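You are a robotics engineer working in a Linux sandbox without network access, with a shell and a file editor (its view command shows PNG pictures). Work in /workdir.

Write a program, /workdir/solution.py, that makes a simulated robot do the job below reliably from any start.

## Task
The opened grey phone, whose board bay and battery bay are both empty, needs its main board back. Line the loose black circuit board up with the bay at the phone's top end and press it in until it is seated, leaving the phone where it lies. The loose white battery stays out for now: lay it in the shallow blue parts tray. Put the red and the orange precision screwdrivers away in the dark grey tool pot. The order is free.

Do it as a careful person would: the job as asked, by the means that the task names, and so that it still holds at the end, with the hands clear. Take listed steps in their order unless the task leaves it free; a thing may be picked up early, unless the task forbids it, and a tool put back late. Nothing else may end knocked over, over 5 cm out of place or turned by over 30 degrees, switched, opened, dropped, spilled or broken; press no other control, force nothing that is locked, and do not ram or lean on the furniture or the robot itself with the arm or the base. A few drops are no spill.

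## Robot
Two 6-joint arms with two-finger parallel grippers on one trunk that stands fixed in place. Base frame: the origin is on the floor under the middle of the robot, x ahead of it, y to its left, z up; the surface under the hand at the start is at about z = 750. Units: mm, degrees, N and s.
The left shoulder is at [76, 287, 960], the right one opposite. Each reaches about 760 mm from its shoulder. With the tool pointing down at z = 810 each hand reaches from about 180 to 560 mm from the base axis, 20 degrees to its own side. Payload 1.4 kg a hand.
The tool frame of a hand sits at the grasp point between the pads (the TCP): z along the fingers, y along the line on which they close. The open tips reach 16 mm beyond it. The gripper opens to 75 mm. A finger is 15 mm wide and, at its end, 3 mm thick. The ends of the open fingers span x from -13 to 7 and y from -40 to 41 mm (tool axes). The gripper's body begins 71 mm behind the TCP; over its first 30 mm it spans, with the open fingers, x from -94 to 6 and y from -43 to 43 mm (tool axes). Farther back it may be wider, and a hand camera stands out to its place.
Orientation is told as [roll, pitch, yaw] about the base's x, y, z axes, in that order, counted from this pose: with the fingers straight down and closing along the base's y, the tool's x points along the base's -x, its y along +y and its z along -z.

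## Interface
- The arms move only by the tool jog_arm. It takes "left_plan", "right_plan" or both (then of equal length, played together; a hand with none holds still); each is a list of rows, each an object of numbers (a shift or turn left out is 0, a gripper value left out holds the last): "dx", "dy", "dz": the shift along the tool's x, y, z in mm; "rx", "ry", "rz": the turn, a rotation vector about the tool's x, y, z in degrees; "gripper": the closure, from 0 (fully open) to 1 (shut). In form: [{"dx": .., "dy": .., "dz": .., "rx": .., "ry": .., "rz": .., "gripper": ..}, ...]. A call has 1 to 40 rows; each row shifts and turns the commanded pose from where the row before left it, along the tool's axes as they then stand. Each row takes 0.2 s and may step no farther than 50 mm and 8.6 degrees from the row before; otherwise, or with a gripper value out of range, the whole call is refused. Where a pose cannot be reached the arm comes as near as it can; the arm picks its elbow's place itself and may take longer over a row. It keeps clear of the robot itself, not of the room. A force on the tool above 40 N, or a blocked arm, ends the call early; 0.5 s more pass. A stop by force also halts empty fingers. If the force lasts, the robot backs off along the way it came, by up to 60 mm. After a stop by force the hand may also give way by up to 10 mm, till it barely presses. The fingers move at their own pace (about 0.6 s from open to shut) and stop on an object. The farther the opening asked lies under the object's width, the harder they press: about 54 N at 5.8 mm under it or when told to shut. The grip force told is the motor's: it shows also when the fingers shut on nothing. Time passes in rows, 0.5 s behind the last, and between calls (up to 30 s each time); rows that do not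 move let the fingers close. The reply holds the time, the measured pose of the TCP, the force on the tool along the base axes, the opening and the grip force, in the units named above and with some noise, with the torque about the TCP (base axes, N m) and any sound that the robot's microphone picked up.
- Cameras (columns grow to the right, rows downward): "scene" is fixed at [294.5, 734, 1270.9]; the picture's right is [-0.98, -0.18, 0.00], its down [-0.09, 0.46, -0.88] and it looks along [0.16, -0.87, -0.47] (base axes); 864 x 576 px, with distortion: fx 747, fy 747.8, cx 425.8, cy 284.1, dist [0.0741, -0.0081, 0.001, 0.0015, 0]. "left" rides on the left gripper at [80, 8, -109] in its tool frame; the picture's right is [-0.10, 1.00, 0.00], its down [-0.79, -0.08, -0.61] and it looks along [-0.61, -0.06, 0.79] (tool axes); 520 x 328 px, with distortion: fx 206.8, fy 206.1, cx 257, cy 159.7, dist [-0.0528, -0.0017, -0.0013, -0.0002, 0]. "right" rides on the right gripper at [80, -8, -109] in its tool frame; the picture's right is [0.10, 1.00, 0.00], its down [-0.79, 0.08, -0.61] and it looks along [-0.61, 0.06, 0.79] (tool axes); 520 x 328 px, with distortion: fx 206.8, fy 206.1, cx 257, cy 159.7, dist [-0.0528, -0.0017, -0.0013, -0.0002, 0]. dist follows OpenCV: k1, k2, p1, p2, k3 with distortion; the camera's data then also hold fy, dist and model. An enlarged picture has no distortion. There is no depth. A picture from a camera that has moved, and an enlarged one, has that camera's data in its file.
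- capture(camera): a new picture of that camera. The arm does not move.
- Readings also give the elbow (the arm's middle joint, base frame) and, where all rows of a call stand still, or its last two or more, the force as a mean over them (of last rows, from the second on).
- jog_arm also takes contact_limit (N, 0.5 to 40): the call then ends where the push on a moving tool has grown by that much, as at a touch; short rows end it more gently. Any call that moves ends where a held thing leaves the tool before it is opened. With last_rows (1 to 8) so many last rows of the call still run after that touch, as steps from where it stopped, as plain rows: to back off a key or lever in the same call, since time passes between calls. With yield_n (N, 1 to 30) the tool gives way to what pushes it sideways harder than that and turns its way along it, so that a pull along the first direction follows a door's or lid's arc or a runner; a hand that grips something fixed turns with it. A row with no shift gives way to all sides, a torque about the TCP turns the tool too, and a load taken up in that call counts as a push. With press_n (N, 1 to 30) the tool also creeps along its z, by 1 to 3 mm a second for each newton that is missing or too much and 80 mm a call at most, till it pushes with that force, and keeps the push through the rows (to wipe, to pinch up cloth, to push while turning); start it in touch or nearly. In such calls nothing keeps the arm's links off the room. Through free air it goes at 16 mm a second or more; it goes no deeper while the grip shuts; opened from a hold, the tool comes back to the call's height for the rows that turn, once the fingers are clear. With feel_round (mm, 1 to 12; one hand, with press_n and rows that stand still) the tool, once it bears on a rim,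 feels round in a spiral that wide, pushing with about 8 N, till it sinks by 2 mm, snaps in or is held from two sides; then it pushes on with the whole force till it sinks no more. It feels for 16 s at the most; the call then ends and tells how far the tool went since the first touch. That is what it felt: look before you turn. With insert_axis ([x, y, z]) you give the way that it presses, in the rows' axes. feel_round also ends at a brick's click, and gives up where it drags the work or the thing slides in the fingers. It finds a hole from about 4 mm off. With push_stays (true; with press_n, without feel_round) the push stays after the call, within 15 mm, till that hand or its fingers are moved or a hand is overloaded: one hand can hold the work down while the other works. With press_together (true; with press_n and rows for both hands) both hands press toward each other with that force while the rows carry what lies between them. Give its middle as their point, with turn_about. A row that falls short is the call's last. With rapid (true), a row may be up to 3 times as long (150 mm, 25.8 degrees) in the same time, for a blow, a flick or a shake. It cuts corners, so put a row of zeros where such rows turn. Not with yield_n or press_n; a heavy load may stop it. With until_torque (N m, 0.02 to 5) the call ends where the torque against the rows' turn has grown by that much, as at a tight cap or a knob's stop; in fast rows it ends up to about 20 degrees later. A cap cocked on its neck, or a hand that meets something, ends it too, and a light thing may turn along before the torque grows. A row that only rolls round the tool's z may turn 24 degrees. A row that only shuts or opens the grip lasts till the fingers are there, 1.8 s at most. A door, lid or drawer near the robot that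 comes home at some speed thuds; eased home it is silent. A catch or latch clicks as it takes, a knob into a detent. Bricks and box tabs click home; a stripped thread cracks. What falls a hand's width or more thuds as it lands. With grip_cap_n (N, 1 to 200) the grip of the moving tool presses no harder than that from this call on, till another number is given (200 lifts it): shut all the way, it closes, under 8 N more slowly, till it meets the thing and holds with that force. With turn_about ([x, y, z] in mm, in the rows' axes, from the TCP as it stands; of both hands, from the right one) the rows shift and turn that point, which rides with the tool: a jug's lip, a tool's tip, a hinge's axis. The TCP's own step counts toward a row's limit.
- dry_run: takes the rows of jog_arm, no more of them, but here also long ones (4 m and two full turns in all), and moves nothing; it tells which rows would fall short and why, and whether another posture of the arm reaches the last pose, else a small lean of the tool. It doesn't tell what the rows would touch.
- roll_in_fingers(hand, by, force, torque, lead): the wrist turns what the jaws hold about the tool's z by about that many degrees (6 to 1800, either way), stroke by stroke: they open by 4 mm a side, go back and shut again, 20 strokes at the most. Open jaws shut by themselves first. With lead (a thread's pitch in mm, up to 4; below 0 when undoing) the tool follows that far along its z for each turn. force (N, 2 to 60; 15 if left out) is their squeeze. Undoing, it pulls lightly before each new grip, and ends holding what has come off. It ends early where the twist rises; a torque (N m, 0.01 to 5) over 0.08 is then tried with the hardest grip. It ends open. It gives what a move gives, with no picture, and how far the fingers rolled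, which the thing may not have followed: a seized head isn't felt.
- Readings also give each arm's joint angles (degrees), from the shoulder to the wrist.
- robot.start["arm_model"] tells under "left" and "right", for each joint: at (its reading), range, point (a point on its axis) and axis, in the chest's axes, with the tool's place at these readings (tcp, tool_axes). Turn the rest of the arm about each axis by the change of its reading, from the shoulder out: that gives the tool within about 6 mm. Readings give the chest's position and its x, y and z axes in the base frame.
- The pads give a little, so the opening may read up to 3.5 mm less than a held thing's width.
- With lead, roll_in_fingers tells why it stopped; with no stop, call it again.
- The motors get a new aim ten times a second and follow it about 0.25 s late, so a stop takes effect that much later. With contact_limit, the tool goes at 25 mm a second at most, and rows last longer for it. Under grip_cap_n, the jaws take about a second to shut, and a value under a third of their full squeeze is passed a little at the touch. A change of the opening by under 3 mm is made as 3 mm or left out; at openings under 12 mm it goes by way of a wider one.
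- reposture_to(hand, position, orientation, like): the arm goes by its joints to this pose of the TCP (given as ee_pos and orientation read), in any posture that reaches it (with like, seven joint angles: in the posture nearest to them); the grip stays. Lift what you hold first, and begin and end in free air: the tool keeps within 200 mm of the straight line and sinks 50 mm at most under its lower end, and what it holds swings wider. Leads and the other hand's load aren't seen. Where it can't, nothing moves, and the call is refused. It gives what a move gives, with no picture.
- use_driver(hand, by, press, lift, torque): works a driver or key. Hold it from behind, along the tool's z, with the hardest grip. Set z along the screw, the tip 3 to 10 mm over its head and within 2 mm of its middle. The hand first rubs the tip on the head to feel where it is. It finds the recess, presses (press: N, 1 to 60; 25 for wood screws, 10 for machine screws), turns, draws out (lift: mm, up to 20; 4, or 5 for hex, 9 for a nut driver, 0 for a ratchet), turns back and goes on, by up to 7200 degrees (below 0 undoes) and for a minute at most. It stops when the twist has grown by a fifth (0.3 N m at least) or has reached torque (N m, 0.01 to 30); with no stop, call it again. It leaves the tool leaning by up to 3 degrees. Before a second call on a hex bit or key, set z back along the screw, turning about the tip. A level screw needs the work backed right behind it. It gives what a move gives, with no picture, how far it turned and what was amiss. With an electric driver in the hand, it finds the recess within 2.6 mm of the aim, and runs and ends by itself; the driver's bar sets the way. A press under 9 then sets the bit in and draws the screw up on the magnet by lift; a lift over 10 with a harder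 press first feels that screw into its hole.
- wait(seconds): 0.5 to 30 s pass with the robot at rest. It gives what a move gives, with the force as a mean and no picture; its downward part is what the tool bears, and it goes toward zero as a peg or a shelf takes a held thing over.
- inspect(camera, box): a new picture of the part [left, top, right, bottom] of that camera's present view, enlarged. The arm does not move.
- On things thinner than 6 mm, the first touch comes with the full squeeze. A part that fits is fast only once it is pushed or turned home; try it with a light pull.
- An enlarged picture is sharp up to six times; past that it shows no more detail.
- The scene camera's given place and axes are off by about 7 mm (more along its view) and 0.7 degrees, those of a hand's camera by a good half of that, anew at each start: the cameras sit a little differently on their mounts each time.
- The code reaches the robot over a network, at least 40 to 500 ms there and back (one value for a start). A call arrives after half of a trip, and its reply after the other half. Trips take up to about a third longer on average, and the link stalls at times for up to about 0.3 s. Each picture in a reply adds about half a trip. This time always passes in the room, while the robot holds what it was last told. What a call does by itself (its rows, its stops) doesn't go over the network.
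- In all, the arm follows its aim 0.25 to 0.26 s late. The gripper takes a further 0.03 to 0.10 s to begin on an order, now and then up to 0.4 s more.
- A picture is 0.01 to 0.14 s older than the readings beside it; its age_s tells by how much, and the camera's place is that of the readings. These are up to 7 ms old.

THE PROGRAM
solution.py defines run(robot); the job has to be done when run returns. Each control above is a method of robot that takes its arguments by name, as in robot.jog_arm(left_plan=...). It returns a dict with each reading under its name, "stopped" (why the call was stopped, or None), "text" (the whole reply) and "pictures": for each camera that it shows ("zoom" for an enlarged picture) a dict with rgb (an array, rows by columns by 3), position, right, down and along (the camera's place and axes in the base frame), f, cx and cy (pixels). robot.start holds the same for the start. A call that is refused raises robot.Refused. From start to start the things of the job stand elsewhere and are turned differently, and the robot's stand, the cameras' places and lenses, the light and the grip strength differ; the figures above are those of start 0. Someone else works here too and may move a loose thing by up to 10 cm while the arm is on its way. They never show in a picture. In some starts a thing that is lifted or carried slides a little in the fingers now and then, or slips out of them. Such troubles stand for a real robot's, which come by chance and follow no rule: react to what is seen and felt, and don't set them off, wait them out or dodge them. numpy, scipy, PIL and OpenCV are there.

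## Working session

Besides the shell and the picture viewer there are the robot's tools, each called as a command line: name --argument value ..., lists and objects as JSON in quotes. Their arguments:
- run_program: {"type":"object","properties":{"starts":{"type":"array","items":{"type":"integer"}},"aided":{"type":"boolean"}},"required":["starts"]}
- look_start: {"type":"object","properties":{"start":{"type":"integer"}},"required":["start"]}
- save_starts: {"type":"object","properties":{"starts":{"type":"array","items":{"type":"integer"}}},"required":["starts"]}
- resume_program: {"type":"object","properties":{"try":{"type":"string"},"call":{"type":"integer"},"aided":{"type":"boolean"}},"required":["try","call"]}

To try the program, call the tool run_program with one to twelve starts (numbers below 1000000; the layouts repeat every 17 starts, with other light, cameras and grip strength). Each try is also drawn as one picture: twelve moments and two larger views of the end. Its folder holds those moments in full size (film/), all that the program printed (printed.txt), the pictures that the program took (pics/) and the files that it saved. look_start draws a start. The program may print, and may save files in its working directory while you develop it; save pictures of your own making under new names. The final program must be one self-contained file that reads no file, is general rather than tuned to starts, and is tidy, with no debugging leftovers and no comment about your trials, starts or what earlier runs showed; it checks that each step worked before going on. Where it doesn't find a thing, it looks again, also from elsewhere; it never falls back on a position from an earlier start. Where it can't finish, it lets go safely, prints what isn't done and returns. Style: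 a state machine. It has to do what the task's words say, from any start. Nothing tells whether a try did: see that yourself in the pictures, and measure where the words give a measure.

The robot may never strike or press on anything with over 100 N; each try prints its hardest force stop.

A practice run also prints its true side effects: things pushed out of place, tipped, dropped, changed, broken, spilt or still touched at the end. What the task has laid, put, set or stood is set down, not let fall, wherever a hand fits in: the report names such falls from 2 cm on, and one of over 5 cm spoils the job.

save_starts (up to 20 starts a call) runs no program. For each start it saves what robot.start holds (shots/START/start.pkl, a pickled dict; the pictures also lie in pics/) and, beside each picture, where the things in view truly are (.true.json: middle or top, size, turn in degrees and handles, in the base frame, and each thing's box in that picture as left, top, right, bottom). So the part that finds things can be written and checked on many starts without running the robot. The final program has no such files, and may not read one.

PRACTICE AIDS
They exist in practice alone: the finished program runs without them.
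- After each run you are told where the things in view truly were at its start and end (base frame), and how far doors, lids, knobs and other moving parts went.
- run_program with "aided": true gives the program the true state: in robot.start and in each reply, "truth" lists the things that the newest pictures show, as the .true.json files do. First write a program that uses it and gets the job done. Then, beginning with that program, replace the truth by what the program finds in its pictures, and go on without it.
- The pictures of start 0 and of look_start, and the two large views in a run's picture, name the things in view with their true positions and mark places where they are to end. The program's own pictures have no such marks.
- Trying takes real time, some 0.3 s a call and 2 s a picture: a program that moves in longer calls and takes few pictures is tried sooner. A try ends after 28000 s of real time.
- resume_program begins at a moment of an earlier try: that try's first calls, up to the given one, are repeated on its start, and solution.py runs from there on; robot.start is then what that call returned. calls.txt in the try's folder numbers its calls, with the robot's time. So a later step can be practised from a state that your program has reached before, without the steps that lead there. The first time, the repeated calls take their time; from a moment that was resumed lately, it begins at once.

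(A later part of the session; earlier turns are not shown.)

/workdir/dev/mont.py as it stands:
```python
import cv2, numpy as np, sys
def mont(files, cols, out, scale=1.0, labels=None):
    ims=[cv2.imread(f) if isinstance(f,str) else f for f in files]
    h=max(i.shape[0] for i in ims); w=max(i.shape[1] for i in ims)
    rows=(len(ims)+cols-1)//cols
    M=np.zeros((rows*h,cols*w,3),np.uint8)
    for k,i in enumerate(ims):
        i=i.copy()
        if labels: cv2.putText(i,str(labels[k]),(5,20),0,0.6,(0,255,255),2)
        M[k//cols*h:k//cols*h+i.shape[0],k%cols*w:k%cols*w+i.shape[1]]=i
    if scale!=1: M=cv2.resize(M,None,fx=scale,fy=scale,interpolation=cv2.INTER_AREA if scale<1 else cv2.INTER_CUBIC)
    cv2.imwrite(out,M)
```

View /workdir/view/a.png

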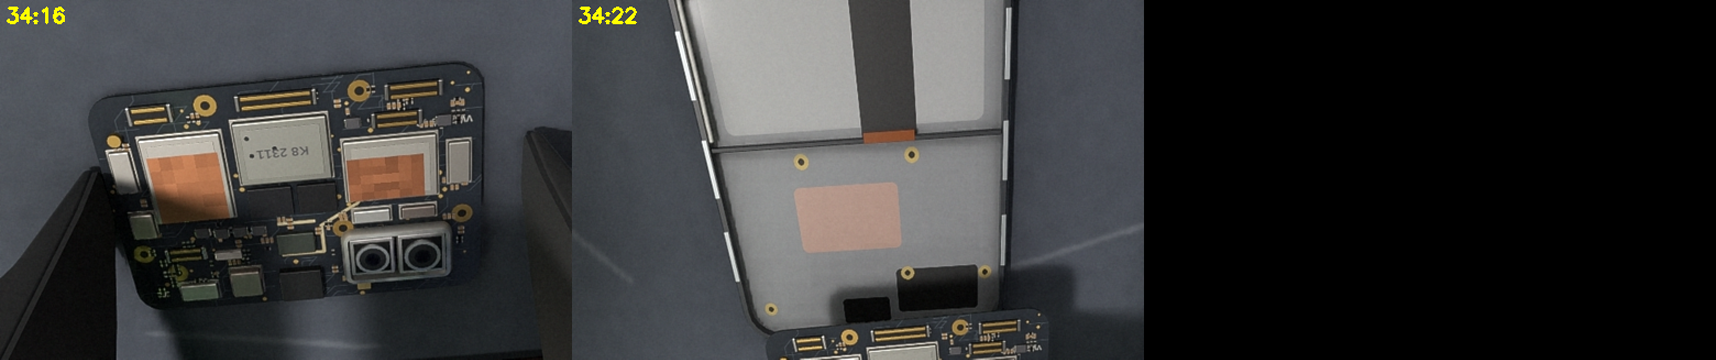

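```bash
cd /workdir; cat dev/src/10_head.py dev/src/20_parts.py
```

```text
"""Seat a phone's main board, lay its battery in the tray and put two screwdrivers in the pot.

Things are found by matching simple models of them to the pictures. Every fit of a thing that
lies flat also tells how the arm truly stands, which corrects its readings. Lengths are in mm,
angles in degrees, and poses are 4 x 4 matrices in the base frame unless they are named otherwise.
"""
import itertools
from dataclasses import dataclass

import cv2
import numpy as np
from numpy.linalg import inv, norm
from scipy.optimize import least_squares
from scipy.spatial.transform import Rotation

TABLE = 750.0
SIDES = ("left", "right")


class Setback(Exception):
    """A step did not work; the state machine lets go and looks again."""


# ---------------------------------------------------------------- poses

def rigid(shift=(0, 0, 0), turn=(0, 0, 0)):
    """Pose from a shift and a rotation vector."""
    pose = np.eye(4)
    pose[:3, :3] = cv2.Rodrigues(np.radians(np.array(turn, float)))[0]
    pose[:3, 3] = shift
    return pose


def lying(x, y, yaw):
    """Pose of a thing that lies on the table."""
    return rigid((x, y, TABLE), (0, 0, yaw))


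def from_axes(position, axes):
    u, _, vt = np.linalg.svd(np.array(axes, float).T)
    pose = rigid(position)
    pose[:3, :3] = u @ vt
    return pose


def pointing(yaw=0.0, lean=0.0, roll=0.0):
    """The tool's turn: fingers down, then leaning away from its camera and rolled sideways."""
    return (rigid(turn=(0, 0, yaw)) @ rigid(turn=(roll, 0, 0)) @ rigid(turn=(0, -lean, 0))
            @ np.diag([-1.0, 1.0, -1.0, 1.0]))


def apply(pose, points):
    return np.asarray(points, float) @ pose[:3, :3].T + pose[:3, 3]


def raised(pose, height):
    return rigid((0, 0, height)) @ pose


def turn_of(pose):
    return Rotation.from_matrix(pose[:3, :3]).as_rotvec(degrees=True)


def heading(vector):
    return float(np.degrees(np.arctan2(vector[1], vector[0])))


def yaw_of(pose):
    return heading(pose[:2, 0])


def wrap(angle):
    return (angle + 180.0) % 360.0 - 180.0


def gap(a, b):
    """Level distance between two poses."""
    return float(norm(a[:2, 3] - b[:2, 3]))


# ---------------------------------------------------------------- what the things look like

MAT = (88, 98, 118)
COLOUR_AXES = np.array([[0.2, 0.2, 0.2], [1.0, -1.0, 0.0], [0.5, 0.5, -1.0]], np.float32)


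def tones(rgb):
    """Logarithmic brightness and two colour axes; a colour cast only shifts them."""
    return np.log(np.asarray(rgb, np.float32) + 14) @ COLOUR_AXES.T


@dataclass
class Contour:
    """Points on edges, the edges' directions, and the colour step from right to left of each."""
    points: np.ndarray
    along: np.ndarray
    steps: np.ndarray


def colour_step(inside, outside):
    inside, outside = np.asarray(inside, float), np.asarray(outside, float)
    return (inside - outside) @ COLOUR_AXES.T / ((inside + outside).mean(-1, keepdims=True) / 2 + 14)


def outline(x0, x1, y0, y1, radius, spacing):
    """Evenly spaced points, anticlockwise round a rounded rectangle, and their directions."""
    corners = ((x1 - radius, y1 - radius), (x0 + radius, y1 - radius),
               (x0 + radius, y0 + radius), (x1 - radius, y0 + radius))
    arcs = [np.radians(90 * k + np.linspace(0, 90, 7)) for k in range(4)]
    ring = np.vstack([c + radius * np.c_[np.cos(a), np.sin(a)] for c, a in zip(corners, arcs)])
    ring = np.vstack([ring, ring[:1]])
    length = np.r_[0, np.cumsum(norm(np.diff(ring, axis=0), axis=1))]
    count = max(10, int(length[-1] / spacing))

    def at(shift):
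        s = ((np.arange(count) + 0.5) * length[-1] / count + shift) % length[-1]
        return np.c_[np.interp(s, length, ring[:, 0]), np.interp(s, length, ring[:, 1])]

    along = at(0.2) - at(-0.2)
    return at(0.0), along / norm(along, axis=1, keepdims=True)


class Part:
    """A thing as coloured patches (x0, x1, y0, y1, corner radius, height, colour, sharp), seen
    from above and painted in their order. The first patch or `box` gives its outline."""

    FINE = 0.2

    def __init__(self, name, patches, level, grain, spacing, box=None):
        self.name, self.patches, self.level, self.grain = name, patches, level, grain
        self.box = np.array(box or patches[0][:4], float)
        self.middle = self.box.reshape(2, 2).mean(1)
        self.radius = float(norm(np.diff(self.box.reshape(2, 2))) / 2)
        self.size = np.diff(self.box.reshape(2, 2)).ravel() + 12
        self.paint = np.full((*np.round(self.size / self.FINE).astype(int), 3), MAT, np.uint8)
        owner = np.full(self.paint.shape[:2], -1, np.int16)
        for k, patch in enumerate(patches):
            ring = np.round(self.cell(outline(*patch[:5], self.FINE)[0])[:, ::-1]).astype(np.int32)
            cv2.fillPoly(self.paint, [ring], patch[6])
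            cv2.fillPoly(owner, [ring], k)
        points, along, steps = [], [], []
        for k, patch in enumerate(patches):
            ring, way = outline(*patch[:5], spacing)
            inner, outer = (tuple(np.round(self.cell(ring + s * way[:, ::-1] * (-1, 1))).astype(int).T)
                            for s in (0.5, -0.5))
            step = colour_step(self.paint[inner], self.paint[outer])
            keep = (owner[inner] == k) & (owner[outer] < k) & (norm(step, axis=1) > 0.1) & patch[7]
            points.append(np.c_[ring, np.full(len(ring), patch[5])][keep])
            along.append(np.c_[way, np.zeros(len(way))][keep])
            steps.append(step[keep])
        self.contour = Contour(np.vstack(points), np.vstack(along), np.vstack(steps))

    def cell(self, points):
        return (points - self.middle + self.size / 2) / self.FINE - 0.5

    def template(self, grain):
        rows, columns = np.round(self.size / grain).astype(int)
        small = cv2.resize(self.paint, (columns, rows), interpolation=cv2.INTER_AREA)
        return tones(cv2.GaussianBlur(small.astype(np.float32), (0, 0), 0.8))

    def corners(self, margin=0.0, height=0.0):
        x0, x1, y0, y1 = self.box + margin * np.array([-1, 1, -1, 1])
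        return np.array([[x0, y0, height], [x1, y0, height], [x1, y1, height], [x0, y1, height]])

    def distance(self, pose, points):
        """Level distance of points from the thing's outline, 0 inside it."""
        local = apply(inv(pose), points)[:, :2]
        return norm(np.maximum(np.abs(local - self.middle) - (self.size - 12) / 2, 0), axis=1)


def disc(x, y, radius, height, colour):
    return (x - radius, x + radius, y - radius, y + radius, radius, height, colour, True)


def plates(height, colour, *boxes):
    return [(*box, 0.2, height, colour, True) for box in boxes]


def screwdriver(name, colour, cap):
    """x runs from the cap's end to the tip."""
    return Part(name, [(0, 8.3, -4.6, 4.6, 1, 5, cap, False),
                       (66, 102, -1, 1, 0.5, 2.5, (120, 128, 132), False),
                       (8.3, 35, -3.4, 3.4, 0.3, 5, colour, True),
                       (30, 63, -3.8, 3.8, 1, 4.5, colour, True),
                       (58, 67, -2.9, 2.9, 1.5, 4, colour, True)],
                level=4.5, grain=1.5, spacing=1.5, box=(0, 102, -5.5, 5.5))


GOLD, BRASS, COPPER, STEEL = (200, 170, 100), (150, 130, 80), (210, 140, 95), (175, 180, 180)
DARK, FRAME, FLOOR, WHITE, PURPLE = (42, 44, 48), (62, 65, 68), (140, 145, 150), (215, 215, 218), (100, 75, 150)

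# The board's and the phone's x run toward the phone's top; the phone's origin is its bay's middle.
BOARD = Part("main board", [
    (-23, 23, -33.4, 33.4, 5, 0.3, (50, 58, 72), True),
    *plates(1.3, STEEL, (-15.9, 2.2, -25.9, -10.9), (-17.4, -4.3, -9.7, 7.4), (-11.9, 1.1, 8.7, 25.7)),
    *plates(2.3, COPPER, (-11.9, 1.6, -24.7, -12.3), (-8, 0.4, 9.6, 22.9)),
    *plates(1.2, STEEL, (-13.8, -4.7, -31.7, -27.1), (-1, 5.3, -30.9, -25.7), (-9.9, -0.8, 26.8, 31.4),
            (13.2, 20.4, -14.8, -8.2), (15.8, 20.5, -24.9, -16.9)),
    *plates(1.8, BRASS, (-21.2, -18.2, -26.3, -18.7), (-21.4, -18.9, -7.9, 5.6), (-20.9, -18.4, 16.8, 26.4),
            (-16, -13.5, 14.3, 22.9), (7.8, 10.4, -25.8, -18.1)),
    (2.6, 5.7, 9.7, 25.2, 0.3, 1.2, STEEL, False),
    (6.7, 18.2, 7.5, 27.6, 2, 3.2, (130, 135, 140), False),
    *[disc(12.8, y, 2.5, 3.3, DARK) for y in (12.75, 22)],
    *[disc(x, y, 1.95, 1, GOLD) for x, y in ((-20.1, -13.05), (-20.1, 12.75), (8.7, -29.85), (5.7, 29.65))],
], level=1.5, grain=2.0, spacing=1.5)

PHONE = Part("phone", [
    (-126.5, 25.7, -36, 36, 9, 5, FRAME, False),
    (-102, 23.6, -33.7, 33.7, 4, 3, FLOOR, False),
    (-100.7, -26.45, -31.15, 29.65, 1, 3, (172, 178, 178), True),
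    *plates(3.5, FRAME, (-24.55, -23.2, -33.6, 33.6)),
    *plates(3, (55, 55, 57), (-102, -25, 0.8, 13.75)),
    *plates(5.5, (165, 90, 45), (-25.7, -23.45, 1.25, 13.25)),
    (-14.1, 1.9, -17.75, 8.3, 1, 3, (190, 150, 142), True),
    (7.8, 19.7, 6.3, 28.15, 1, 3, DARK, True),
    (15.25, 22.2, -9.1, 3.65, 1, 3, DARK, True),
    (-123, -105, 5, 33, 2, 4, (45, 90, 65), False),
    (-122, -106, -8.5, 2, 0.3, 5, (190, 120, 65), False),
    (-113, -106, -4, 5, 0.3, 6, WHITE, False),
    *[disc(x, y, 1.78, 3, GOLD) for x, y in
      ((-19.95, -14.65), (-19.95, 12.25), (16.8, -29.55), (8.95, 9.3), (9.85, 30.05))],
], level=3.5, grain=3.0, spacing=1.5)

BATTERY = Part("battery", [
    (-31, 31, -36.3, 36.3, 2, 4, WHITE, True),
    (-30.2, -19.3, -36.2, 36.2, 0.5, 4, PURPLE, True),
    (-28, -22, -18, 18, 0.5, 4, (150, 135, 180), False),
    (-11, 23, 10, 18.5, 0.5, 4, (165, 155, 190), False),
    (-14, 26, 26, 32, 0.5, 4, (135, 135, 138), False),
], level=4, grain=2.5, spacing=2.0)

TRAY = Part("tray", [(-60, 60, -47.5, 47.5, 5, 16, (45, 110, 190), True)],
            level=12, grain=4.0, spacing=3.0)
RED = screwdriver("red screwdriver", (140, 22, 28), DARK)
ORANGE = screwdriver("orange screwdriver", (175, 110, 25), (120, 120, 125))
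POT = Part("tool pot", [disc(0, 0, 34.5, 80, (70, 74, 84))], level=80, grain=1.5, spacing=3.0)
DRIVERS = (RED, ORANGE)
```

```bash
cd /workdir; cat dev/src/30_vision.py
```

```text
# ---------------------------------------------------------------- pictures

class Picture:
    """A picture with its lens. `pose` is the camera's; `hidden` marks what the hand covers."""

    def __init__(self, data):
        self.rgb = np.asarray(data["rgb"], np.float32)
        self.focal = np.array([data["f"], data.get("fy", data["f"])], float)
        self.centre = np.array([data["cx"], data["cy"]], float)
        self.dist = np.array(data.get("dist", np.zeros(5)), float)
        self.told = self.pose = from_axes(data["position"], [data[k] for k in ("right", "down", "along")])
        self.hidden = np.zeros(self.rgb.shape[:2], np.uint8)
        self.arm = self.joints = None

    def pixels(self, points):
        """Pixels of points given in the camera's frame."""
        flat = np.clip(points[..., :2] / np.maximum(points[..., 2:], 1.0), -1.8, 1.8)
        x, y, r2 = flat[..., 0], flat[..., 1], (flat ** 2).sum(-1)
        k1, k2, p1, p2, k3 = self.dist
        gain = 1 + r2 * (k1 + r2 * (k2 + r2 * k3))
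        bent = np.stack([x * gain + 2 * p1 * x * y + p2 * (r2 + 2 * x * x),
                         y * gain + p1 * (r2 + 2 * y * y) + 2 * p2 * x * y], -1)
        return bent * self.focal + self.centre

    def project(self, points):
        return self.pixels(apply(inv(self.pose), points))

    def shows(self, pixels, border=2):
        rows, columns = self.hidden.shape
        inside = ((pixels >= border) & (pixels < (columns - border, rows - border))).all(-1)
        cells = np.where(inside[..., None], pixels, 0).astype(int)
        return inside & (self.hidden[cells[..., 1], cells[..., 0]] == 0)

    def hide(self, points):
        """Marks the hull of points, given in the camera's frame, as covered."""
        hull = cv2.convexHull(np.round(self.pixels(points)).astype(np.int32))
        cv2.fillConvexPoly(self.hidden, hull, 1)

    def sample(self, pixels, rgb=None):
        return cv2.remap(self.rgb if rgb is None else rgb, pixels.astype(np.float32), None,
                         cv2.INTER_LINEAR, borderMode=cv2.BORDER_REPLICATE)

    def plan(self, centre, radius, grain, height):
        """The level plane at this height seen from above (rows along x), and where it shows."""
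        ticks = np.arange(-int(radius / grain), int(radius / grain) + 1) * grain
        x, y = np.meshgrid(centre[0] + ticks, centre[1] + ticks, indexing="ij")
        pixels = self.project(np.stack([x, y, np.full_like(x, TABLE + height)], -1))
        detail = grain * self.focal[0] / norm(self.pose[:3, 3] - (*centre, TABLE + height))
        rgb = cv2.GaussianBlur(self.rgb, (0, 0), max(0.5, 0.5 * detail))
        return self.sample(pixels, rgb), self.shows(pixels)

    def on_level(self, pixels, height):
        """Where the rays of these pixels meet a level plane."""
        lens = np.array([[self.focal[0], 0, self.centre[0]], [0, self.focal[1], self.centre[1]], [0, 0, 1]])
        flat = cv2.undistortPoints(np.array(pixels, float).reshape(-1, 1, 2), lens, self.dist)[:, 0]
        rays = np.c_[flat, np.ones(len(flat))] @ self.pose[:3, :3].T
        return self.pose[:3, 3] + rays * (TABLE + height - self.pose[2, 3]) / rays[:, 2:]


def peaks(scores, count, spread):
    """The highest places of a score map, at least `spread` cells apart."""
    scores = scores.copy()
    for _ in range(count):
        row, column = np.unravel_index(np.argmax(scores), scores.shape)
        yield float(scores[row, column]), row, column
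        cv2.circle(scores, (int(column), int(row)), int(spread), -1.0, -1)


def match(part, picture, centre, radius, grain, yaws, count=1):
    """The best (score, pose) for a part whose middle lies within `radius` of `centre`."""
    rgb, shown = picture.plan(centre, radius + part.radius + 8, grain, part.level)
    if shown.sum() < 50:
        return []
    plan = tones(rgb)
    plan[~shown] = np.median(plan[shown], axis=0)
    model = part.template(grain)
    for image in (plan, model):
        image[..., 0] -= 0.6 * cv2.GaussianBlur(image[..., 0], (0, 0), 12 / grain)
    model -= model.mean((0, 1))
    size, cells = plan.shape[0], model.shape[0] * model.shape[1]
    middle = (size - 1) / 2
    best, best_yaw = np.full((size, size), -1, np.float32), np.zeros((size, size), np.float32)
    for yaw in yaws:
        spin = cv2.getRotationMatrix2D((middle, middle), -float(yaw), 1)
        turned = cv2.warpAffine(plan, spin, (size, size), borderMode=cv2.BORDER_REPLICATE)
        product = cv2.matchTemplate(turned, model, cv2.TM_CCORR)
        sums, squares = (cv2.boxFilter(image, -1, model.shape[1::-1], anchor=(0, 0), normalize=False)
                         [:product.shape[0], :product.shape[1]] for image in (turned, turned ** 2))
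        spread = (squares - sums ** 2 / cells).sum(-1)
        score = 2 * product / (spread + (model ** 2).sum())
        spin[:, 2] -= (np.array(model.shape[1::-1]) - 1) / 2
        score = cv2.warpAffine(score, spin, (size, size), borderValue=-1,
                               flags=cv2.INTER_LINEAR | cv2.WARP_INVERSE_MAP)
        best_yaw[score > best] = yaw
        best = np.maximum(best, score)
    return [(score, lying(centre[0] + (row - middle) * grain, centre[1] + (column - middle) * grain,
                          best_yaw[row, column]) @ rigid((*-part.middle, 0)))
            for score, row, column in peaks(best, count, part.radius / grain)]


def find_edges(picture, pixels, normals, steps, reach):
    """How far along its normal each edge truly lies, and whether it was found."""
    ticks = np.arange(-np.ceil(reach) - 2, np.ceil(reach) + 2.1, 0.5)
    line = pixels[:, None] + ticks[:, None] * normals[:, None]
    sideways = normals[:, None, ::-1] * (1, -1)
    rgb = sum(picture.sample(line + k * sideways) for k in (-1.2, 0, 1.2)) / 3
    level = cv2.blur(rgb.mean(-1), (13, 1)) + 14
    rgb = cv2.GaussianBlur(rgb, (7, 1), 1.2)
    size = norm(steps, axis=1, keepdims=True)
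    fall = np.einsum("ntc,nc->nt", (rgb[:, :-4] - rgb[:, 4:]) @ COLOUR_AXES.T, steps / size) / level[:, 2:-2]
    ticks, inner = ticks[3:-3], fall[:, 1:-1]
    crest = (inner >= fall[:, :-2]) & (inner >= fall[:, 2:])
    merit = crest * np.minimum(inner, size) * (1 - 0.5 * (ticks / (reach + 1)) ** 2)
    rows, at = np.arange(len(pixels)), merit.argmax(1)
    before, top, after = (fall[rows, at + k] for k in range(3))
    shift = 0.25 * (before - after) / np.minimum(before - 2 * top + after, -1e-6)
    found = crest[rows, at] & (top > np.maximum(0.12 * size[:, 0], 0.025))
    return ticks[at] + np.clip(shift, -0.5, 0.5), found


@dataclass
class Fit:
    values: np.ndarray
    covariance: np.ndarray
    support: float
    shown: float


def fit_contour(picture, contour, place, covariance, reach):
    """Fits the values v of place(v), the thing's pose in the camera's frame, to the picture's
    edges. `covariance` is that of v beforehand; edges are first sought within `reach` mm."""
    weight = np.linalg.cholesky(inv(covariance)).T
    values = np.zeros(len(covariance))
    scale = picture.focal[0] / np.median(apply(place(values), contour.points)[:, 2])
    for span in np.geomspace(max(reach * scale, 2.5), 2.0, 6):
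        pose = place(values)
        pixels = picture.pixels(apply(pose, contour.points))
        way = picture.pixels(apply(pose, contour.points + 0.3 * contour.along)) - pixels
        normals = way[:, ::-1] * (-1, 1) / np.maximum(norm(way, axis=1, keepdims=True), 1e-9)
        shown = picture.shows(pixels)
        offsets, found = find_edges(picture, pixels, normals, contour.steps, span)
        use = shown & found
        if use.sum() < 12:
            return Fit(values, covariance, 0.0, float(shown.mean()))
        targets = pixels[use] + offsets[use, None] * normals[use]
        noise = 0.6 * np.sqrt(max(use.sum() / 40, 1))

        def misses(v):
            return ((picture.pixels(apply(place(v), contour.points[use])) - targets) * normals[use]).sum(1)

        def residuals(v):
            miss = misses(v)
            return np.r_[miss / np.sqrt(1 + (3 * miss / span) ** 2) / noise, weight @ v]

        result = least_squares(residuals, values, x_scale=np.sqrt(np.diag(covariance)), max_nfev=8)
        values = result.x
    close = np.abs(misses(values)) < max(1.2, 0.35 * scale)
    return Fit(values, inv(result.jac.T @ result.jac), close.sum() / shown.sum(), float(shown.mean()))
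```

```bash
cd /workdir; cat dev/src/40_arm.py
```

```text
# ---------------------------------------------------------------- the arms

TIP = np.array([1.2, 0.0, 16.0])
FINGER = np.array([[-23.6, 0, -8], [-4.5, 0, 16], [6.6, 0, 16], [6.6, 2.7, 16], [8.6, 6.3, -13.4],
                   [9.1, 14.8, -35]])
FINGER_ROOT = np.array([[-94, 0, -58], [-94, 10, -71], [9, 38, -71], [9, 0, -71]])
PALM = np.array(list(itertools.product((-94, 12), (-78, 78), (-71, -101))), float)
WIDEST = 75.0


def fingers(points, width):
    """Both fingers' points at this opening, from those of one finger."""
    return [(points + (0, width / 2, 0)) * (1, side, 1) for side in (1, -1)]


def finger_contour(width):
    points, along = [], []
    for side, line in zip((-1, 1), fingers(FINGER, width)):
        for start, end, count in zip(line, line[1:], (16, 8, 3, 14, 8)):
            points.append(start + np.outer((np.arange(count) + 0.5) / count, end - start))
            along.append(np.tile(side * (end - start) / norm(end - start), (count, 1)))
    points = np.vstack(points)
    return Contour(points, np.vstack(along), np.tile([-0.4, 0, 0], (len(points), 1)))


class Chain:
    """The kinematics of an arm's six moving joints."""

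    def __init__(self, model, chest):
        self.used = [k for k, axis in enumerate(model["axis"]) if any(axis)]
        self.zero, self.range, points, axes = (np.array(model[key], float)[self.used]
                                               for key in ("at", "range", "point", "axis"))
        self.points, self.axes = points + chest, axes / norm(axes, axis=1, keepdims=True)
        self.tool = from_axes(np.add(model["tcp"], chest), model["tool_axes"])

    def links(self, joints):
        pose, poses = np.eye(4), []
        for point, axis, angle in zip(self.points, self.axes, joints - self.zero):
            step = rigid(turn=axis * angle)
            step[:3, 3] = point - step[:3, :3] @ point
            pose = pose @ step
            poses.append(pose)
        return np.array(poses)

    def forward(self, joints):
        return self.links(joints)[-1] @ self.tool

    def solve(self, pose, joints, margin=0.0):
        """Joint angles near the given ones that reach the pose, or None."""
        weights = np.array([1, 1, 1, 200, 200, 200.0])
        for _ in range(30):
            links = self.links(joints)
            tool = links[-1] @ self.tool
            miss = weights * np.r_[pose[:3, 3] - tool[:3, 3], np.radians(turn_of(pose @ inv(tool)))]
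            if norm(miss) < 0.05:
                return joints
            axes = np.einsum("kij,kj->ki", links[:, :3, :3], self.axes)
            points = np.einsum("kij,kj->ki", links[:, :3, :3], self.points) + links[:, :3, 3]
            slope = weights[:, None] * np.c_[np.cross(axes, tool[:3, 3] - points), axes].T
            step = np.degrees(np.linalg.solve(slope.T @ slope + 25 * np.eye(6), slope.T @ miss))
            joints = np.clip(joints + step * min(1, 25 / np.abs(step).max()),
                             self.range[:, 0] + margin, self.range[:, 1] - margin)
        return None


def between(start, end, share):
    pose = start @ rigid(turn=share * turn_of(inv(start) @ end))
    pose[:3, 3] += share * (end[:3, 3] - start[:3, 3])
    return pose


class Arm:
    """One arm with its camera. It keeps a Kalman estimate of the errors of its readings: joint
    offsets (0:6), the camera's shift and turn on its mount (6:12), the height (12), and a tilt
    and height (13:16) that hold only near the present pose."""

    SPREAD = np.array([0.7, 1, 1, 2.5, 2, 2, 2.5, 2.5, 5, 0.25, 0.25, 0.25, 2, 0.4, 0.4, 1.5])
    FRICTION = np.array([0.2, 0.8, 0.45, 0.3, 0.33, 0.33])

    def __init__(self, robot, side):
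        self.robot, self.side = robot, side
        self.chain = Chain(robot.start["arm_model"][side], np.array(robot.start["chest position"]))
        self.errors, self.covariance = np.zeros(16), np.diag(self.SPREAD ** 2)
        self.lag = np.outer((-1, 1), self.FRICTION)
        self.read(robot.start)
        self.command = self.measured_at = self.told
        self.lens = Picture(robot.start["pictures"][side])
        self.mount = inv(self.told) @ self.lens.pose

    def read(self, reply):
        turn = Rotation.from_euler("xyz", reply[f"{self.side}_orientation"], degrees=True)
        self.told = rigid(reply[f"{self.side}_ee_pos"], turn.as_rotvec(degrees=True)) @ pointing()
        joints = np.array(reply[f"{self.side}_joint angles"], float)[self.chain.used]
        finer = self.chain.solve(self.told, joints)
        self.joints = joints if finer is None else finer
        self.width = reply[f"{self.side}_grip_width"]
        self.force = np.array(reply[f"{self.side}_wrist_force"])
        self.text = reply["text"]

    def correction(self, joints, errors):
        """What turns a pose as it is read into the true one, at these joint angles."""
        true = self.chain.forward(joints + errors[:6])
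        pivot = rigid(true[:3, 3])
        local = rigid((0, 0, errors[12] + errors[15]), (errors[13], errors[14], 0))
        return pivot @ local @ inv(pivot) @ true @ inv(self.chain.forward(joints))

    def camera(self, errors):
        """The camera's true pose on the tool."""
        return rigid(errors[6:9]) @ self.mount @ rigid(turn=errors[9:12])

    @property
    def pose(self):
        return self.correction(self.joints, self.errors) @ self.told

    def joints_for(self, pose, joints, margin=0.0):
        """The joint readings at which the tool truly has this pose, or None."""
        for _ in range(2):
            joints = self.chain.solve(inv(self.correction(joints, self.errors)) @ pose, joints, margin)
            if joints is None:
                return None
        return joints

    def play(self, rows, **options):
        """Plays rows; tells whether all of them ran in full."""
        for first in range(0, len(rows), 40):
            reply = self.robot.jog_arm(**{f"{self.side}_plan": rows[first:first + 40]}, **options)
            self.read(reply)
            if reply["stopped"] or "out of reach" in reply["text"]:
                self.command = self.told
                return False
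        return True

    def steer(self, commands, **options):
        """Takes the commanded pose through these, a row or a few for each."""
        rows = []
        for goal in commands:
            whole = inv(self.command) @ goal
            count = int(max(norm(whole[:3, 3]) / 48, norm(turn_of(whole)) / 8.4)) + 1
            stops = [between(self.command, goal, k / count) for k in range(count + 1)]
            for before, after in zip(stops, stops[1:]):
                step = inv(before) @ after
                rows.append(dict(zip(("dx", "dy", "dz", "rx", "ry", "rz"),
                                     map(float, np.r_[step[:3, 3], turn_of(step)]))))
            self.command = goal
        return self.play(rows, **options)

    def shove(self, shift, pace=4.0, **options):
        """Shifts the commanded pose along the base's axes, as for pressing and dragging."""
        count = int(norm(shift) / pace) + 1
        return self.steer([rigid(np.multiply(shift, k / count)) @ self.command for k in range(1, count + 1)],
                          **options)

    def follow(self, path):
        """Goes through joint angles. Each joint's command leads by the lag that it showed last."""
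        aims, ways = [], np.zeros(6)
        for before, after in zip([self.joints] + path, path):
            ways = np.where(np.abs(after - before) > 0.04, np.sign(after - before), ways)
            aims.append(after + self.lag.mean(0) + ways * (self.lag[1] - self.lag[0]) / 2)
        aims = [np.clip(aim, *self.chain.range.T) for aim in aims]
        done = self.steer([self.chain.forward(aim) for aim in aims])
        for row, way in enumerate((-1, 1)):
            seen = np.clip(aims[-1] - self.joints, way * self.FRICTION - 0.7, way * self.FRICTION + 0.7)
            self.lag[row] += 0.6 * (seen - self.lag[row]) * (ways == way) * done
        return done

    def move(self, *poses, pace=30.0):
        """Goes in straight lines through true poses, and eases into the last."""
        path, start = [self.joints], self.pose
        for goal in poses:
            whole = inv(start) @ goal
            count = int(max(norm(whole[:3, 3]) / pace, norm(turn_of(whole)) / min(7, pace / 3))) + 1
            shares = list(range(1, count)) + [count - 0.35, count - 0.1] * (goal is poses[-1]) + [count]
            for share in shares:
                path.append(self.joints_for(between(start, goal, share / count), path[-1]))
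                if path[-1] is None:
                    raise Setback("a pose is out of reach")
            start = goal
        return self.follow(path[1:])

    def settle(self, pose, level=1.0, height=2.0, turn=1.0, tries=6):
        """Corrects the pose in free air till it is within these bounds; tells whether it is."""
        for attempt in range(tries + 1):
            miss = self.pose[:3, 3] - pose[:3, 3]
            if norm(miss[:2]) < level and abs(miss[2]) < height and norm(turn_of(inv(pose) @ self.pose)) < turn:
                return True
            joints = self.joints_for(pose, self.joints)
            if attempt == tries or joints is None:
                return False
            self.follow([joints])

    def grip(self, width, force=200.0):
        row = {"gripper": float(np.clip(1 - width / WIDEST, 0, 1))}
        self.play([row, {}], grip_cap_n=force)

    def picture(self, points=None):
        """A new picture: the whole view, or the part that holds these points of the base frame."""
        if points is None:
            data = self.robot.capture(camera=self.side)["pictures"][self.side]
        else:
            pixels = self.lens.pixels(apply(inv(self.pose @ self.camera(self.errors)), points))
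            whole = np.array(self.lens.hidden.shape[::-1])
            half = whole / 2 * np.clip((np.ptp(pixels, axis=0) / whole).max(), 1 / 6, 0.9)
            middle = np.clip((pixels.min(0) + pixels.max(0)) / 2, half, whole - half)
            box = [int(round(edge)) for edge in np.r_[middle - half, middle + half]]
            data = self.robot.inspect(camera=self.side, box=box)["pictures"]["zoom"]
        return self.develop(Picture(data))

    def develop(self, picture):
        """Gives a picture its camera's true pose and marks the hand in it."""
        picture.pose = self.pose @ self.camera(self.errors)
        grown = fingers(np.vstack([FINGER + (1, 1, 1), FINGER - (1, 1, 0), FINGER_ROOT]), self.width)
        for points in (*grown, PALM):
            picture.hide(apply(inv(self.camera(self.errors)), points))
        return picture

    def learn(self, fit):
        self.errors = self.errors + fit.values[:16]
        self.covariance = fit.covariance[:16, :16]

    def find_fingers(self):
        """Measures how the camera sits on the hand, by the open fingers' outline."""
        contour = finger_contour(self.width)
        frame = np.vstack([contour.points + shift for shift in ((0, 9, 16), (0, -9, 0))])
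        picture = self.picture(apply(self.pose, frame))
        picture.hidden[:] = 0
        fit = fit_contour(picture, contour, lambda v: inv(self.camera(self.errors + v)), self.covariance, 7)
        if fit.support > 0.65:
            self.learn(fit)
        return fit.support > 0.65

    def measure(self, part, picture, guess, reach):
        """Fits a part that lies near `guess`; returns its pose and the fit."""
        step = inv(self.measured_at) @ self.told
        kept = np.exp(-norm(step[:3, 3]) / 150 - norm(turn_of(step)) / 40)
        fading = np.r_[np.ones(13), np.full(3, kept)]
        self.errors, self.measured_at = self.errors * fading, self.told
        self.covariance = self.covariance * np.outer(fading, fading) + np.diag((1 - fading ** 2) * self.SPREAD ** 2)
        seen = inv(self.pose) @ guess

        def pose_at(v):
            tool = self.correction(self.joints, self.errors + v[:16]) @ self.told
            carried = tool @ seen
            return tool, lying(*carried[:2, 3], yaw_of(carried)) @ rigid((v[16], v[17], 0), (0, 0, v[18]))

        def place(v):
            tool, thing = pose_at(v)
            return inv(tool @ self.camera(self.errors + v[:16])) @ thing

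        spread = np.diag(np.r_[np.zeros(16), 15, 15, 6] ** 2)
        spread[:16, :16] = self.covariance
        fit = fit_contour(picture, part.contour, place, spread, reach)
        return pose_at(fit.values)[1], fit
```

```bash
cd /workdir; cat dev/e8.py; echo ------; cat dev/wrap.py; echo -----; cat dev/lib.py; echo ----; cat dev/zm.py; ls dev runs
```

```text
def run(robot):
    A={h:Arm(robot,h) for h in SIDES}; a=A['left']; b=A['right']
    no=int(__import__('os').getcwd().split('start')[-1])
    a.play([{}])
    bat=truth('white phone')['centre']
    tp={BATTERY:lying(bat[0],bat[1],0),PHONE:lying(bat[0]-148,bat[1]+119,0),BOARD:lying(bat[0]-11,bat[1]+259,0)}
    def at(p,**k): return rigid(p)@pointing(**k)
    def tr():
        t=truth('black main'); return t['centre'],t['yaw'],t['tilt'],t['foot_top_z'],truth('opened grey')['centre']
    def look(a,part,guess,tag='',cover=None):
        pts=part.corners(10) if part is not PHONE else np.array([[x,y,3] for x in(-45,30) for y in(-42,42)])
        pic=a.picture(apply(guess,pts)); LOG[-1][1]['thing']=part.name; pic.clear=pic.hidden.copy()
        if cover is not None: pic.hide(apply(inv(pic.pose)@cover,np.vstack([BOARD.corners(0.5,-1),BOARD.corners(0.5,3)])))
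        if tag!='near': guess=match(part,pic,apply(guess,[*part.middle,0])[:2],25,part.grain*0.6,yaw_of(guess)+np.arange(-9,10,3))[0][1]
        pose,f=a.measure(part,pic,guess,4)
        if f.support<0.7: say(len(LOG)-1,tag,part.name,'%.2f %.2f'%(f.support,f.shown),P(pose))
        if f.support>0.6: a.learn(f)
        pic.hidden=pic.clear; pic.pose=a.pose@a.camera(a.errors)
        return pose,pic
    def fitb(pic,g,sp=(3,3,3,3,3,3.)):
        f=fit_contour(pic,BOARD.contour,lambda v:inv(pic.pose)@g@rigid(v[:3],v[3:]),np.diag(np.array(sp)**2),4)
        return g@rigid(f.values[:3],f.values[3:]),f.support
    b.move(at((250,-300,1000))); a.move(at((300,150,1000)))
    a.find_fingers()
    def settle(pose,n,**k):
        s=''
        for i in range(n+1):
            s+=' %.1f,%.1f,%.1f'%tuple((a.pose[:3,3]-pose[:3,3]))
            if a.settle(pose,tries=1 if i<n else 0,**k): s+=' -> %.1f,%.1f,%.1f ok'%tuple((a.pose[:3,3]-pose[:3,3])); break
        say('settle',s)
    g=tp[BOARD]
    G=lambda g,h,lean=0: g@rigid((0,0,h))@pointing(lean=lean)@rigid(-TIP)
    a.move(G(g,45)); g,_=look(a,BOARD,g)
    a.move(G(g,10),pace=10); settle(G(g,10),4); g,_=look(a,BOARD,g)
    a.move(G(g,0),pace=5); say('down',P(inv(G(g,0))@a.pose),a.force);a.shove((0,0,-8)); g,_=look(a,BOARD,g);say('down',P(inv(G(g,0))@a.pose),a.force)
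    a.grip(0,15); grasp=inv(a.pose)@g
    a.move(raised(a.pose,40),pace=10)
    p=tp[PHONE]
    B=lambda p,x,h,y=0: p@rigid((x,y,h))@inv(grasp)
    a.move(B(p,30,35)); say('carry',P(inv(B(p,30,35))@a.pose)); p,pic=look(a,PHONE,p,cover=a.pose@grasp)
    a.move(B(p,0,25),pace=10); say('carry',P(inv(B(p,0,25))@a.pose))
    def both(tag,g):
        nonlocal p
        p,pic=look(a,PHONE,p,'near',g); g,s=fitb(pic,g); say(tag,len(LOG)-1,'%.2f'%s,P(inv(p)@g),tr()); return g
    grasp=inv(a.pose)@both('high',a.pose@grasp)
    a.move(B(p,0,10),pace=5); grasp=inv(a.pose)@both('low',a.pose@grasp)
    settle(B(p,0,9),15,level=0.5,height=1.2,turn=0.6); grasp=inv(a.pose)@both('aligned',a.pose@grasp)
    a.grip({0:75,1:68.5,2:75}[no%3]); g=both('released',a.pose@grasp)
    a.move(raised(a.pose,25),pace=8); g=both('lifted',g)
    def drag(point,vec,depth=14):
        nonlocal g
        a.grip(0); top=p@rigid((*point,0)); a.move(G(top,18),pace=10); a.settle(G(top,18),tries=3); a.move(G(top,7),pace=4); a.shove((0,0,-depth)); t0=apply(a.pose,TIP); w=p[:3,:3]@np.r_[vec,0]; s=''
        for i in range(12):
            rest=w-(apply(a.pose,TIP)-t0); rest[2]=0
            if rest@w<0.3*norm(w): break
            a.shove(rest*min(1,1.5/norm(rest))); s+=' %.1f,%.1f,%.1f'%tuple(apply(inv(p)@a.pose,TIP))
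        say('drag',point,vec,apply(inv(p),t0),s,a.force)
        a.move(raised(a.pose,22),pace=6); a.grip(75); a.move(G(p,30)); g=both('dragged',g)
    for k in range(4):
        e=inv(p)@g
        if e[2,3]<3.8 and norm(turn_of(e)[:2])<1.3: break
        d=-e[:2,3]/max(norm(e[:2,3]),0.01); drag(e[:2,3]+d*8,d*(norm(e[:2,3])+2))
    else: say('NOT IN'); return
    for d in((1,0),(-1,0),(0,1),(0,-1)): drag((-5,0),np.array(d)*3.5,8)
    a.grip(0); a.move(G(p,18)); a.move(G(p,7),pace=4)
    for _ in range(12):
        ok=a.shove((0,0,-10),pace=5); say('press',ok,apply(inv(p)@a.pose,TIP),a.force,[l for l in a.text.split('\n') if not l.startswith(('left','right','chest','clock'))])
        if not ok: break
    a.move(raised(a.pose,25),pace=10); a.grip(75); a.move(G(p,30)); g=both('pressed',g)
    drag((-5,0),(0,3.5),8)
------


# ---------------------------------------------------------------- DEV ONLY
import pickle, time, traceback
LOG=[]
np.set_printoptions(precision=2,suppress=True,linewidth=170)
_f=open('dev.txt','w')
def say(*a): print(*a,file=_f); _f.flush(); LOG.append(('say',{'t':' '.join(map(str,a))},{}))
def P(T): return '[%.1f %.1f %.1f | %.1f %.1f %.1f]'%(*T[:3,3],*turn_of(T))
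def PT(T): return '[%.1f %.1f %.1f | %.1f %.1f %.1f]'%(*T[:3,3],*Rotation.from_matrix((T@pointing())[:3,:3]).as_euler('xyz',degrees=True))
class Logged:
    def __init__(s,r): s._r=r; s.start=r.start; s.Refused=r.Refused; LOG.append(('start',{},r.start))
    def __getattr__(s,n):
        def f(**k):
            r=getattr(s._r,n)(**k); LOG.append((n,k,r)); return r
        return f
def truth(name):
    for _,_,r in LOG[::-1]:
        for t in r.get('truth',[]):
            if name in t['name'] and 'size' in t and 'goal' not in t['name']: return t
_run=run
def run(robot):
    try: _run(Logged(robot))
    except Exception: say(traceback.format_exc()); print('CRASH',traceback.format_exc()[-600:])
    finally: pickle.dump(LOG,open('log.pkl','wb'))
-----
import glob, pickle, sys, time, os
sys.path.insert(0,'/workdir/dev')
from mont import mont
_src=''.join(open(f).read() for f in sorted(glob.glob('/workdir/dev/src/*.py')))
open('/tmp/_sol.py','w').write(_src)
exec(compile(_src,'/tmp/_sol.py','exec'))
np.set_printoptions(precision=2,suppress=True,linewidth=170)
def load(run): return pickle.load(open(glob.glob(f'/workdir/runs/{run}*/log.pkl')[0],'rb'))
def draw(pic,pts,col=(0,255,0),im=None,sc=1):
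    if im is None:
        im=np.ascontiguousarray(np.clip(pic.rgb,0,255).astype(np.uint8)[:,:,::-1])
        if sc!=1: im=cv2.resize(im,None,fx=sc,fy=sc,interpolation=cv2.INTER_CUBIC)
    for u in pts:
        if np.isfinite(u).all() and abs(u).max()<5000: cv2.circle(im,tuple(np.round(((u+0.5)*sc-0.5)*16).astype(int)),10,col,-1,cv2.LINE_AA,4)
    return im
NAMES={'black main':BOARD,'grey phone':PHONE,'white phone':BATTERY,'tray':TRAY,'red prec':RED,'orange prec':ORANGE,'pot':POT}
----
import sys,pickle,glob,cv2; sys.path.insert(0,'dev')
from mont import mont
run=sys.argv[1]; cols=int(sys.argv[2]); sc=float(sys.argv[3]); kind=sys.argv[4]; a=int(sys.argv[5]) if len(sys.argv)>5 else 0; b=int(sys.argv[6]) if len(sys.argv)>6 else 999
L=pickle.load(open(glob.glob(f'runs/{run}*/log.pkl')[0],'rb'))
ims=[];lab=[]
for i,(n,k,r) in enumerate(L):
    for c,p in r.get('pictures',{}).items():
        if (kind=='all' or c in kind.split(',')) and a<=i<=b: ims.append(p['rgb'][:,:,::-1].copy()); lab.append(i)
mont(ims,cols,'view/a.png',sc,lab)
dev:
ba.pkl
ba.py
base0.py
base1.py
e1.py
e2.py
e3.py
e4.py
e5.py
e6.py
e7.py
e8.py
geo1.pkl
geo1.py
geo2.py
geo3.pkl
geo3.py
geo4.py
kin0.py
lag.py
lib.py
mont.py
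src
t1.py
t2.py
t3.py
truepose.py
v1.py
v2.pkl
v2.py
v3.py
v4.py
v5.py
v6.py
v7.py
v8.py
wrap.py
zm.py

runs:
002_start0
003_start0
004_start0
005_start7
006_start16
007_start17
007_start19
007_start20
007_start25
007_start26
007_start27
007_start28
007_start30
008_start17
008_start26
009_start17
009_start19
009_start26
010_start17
010_start34
```

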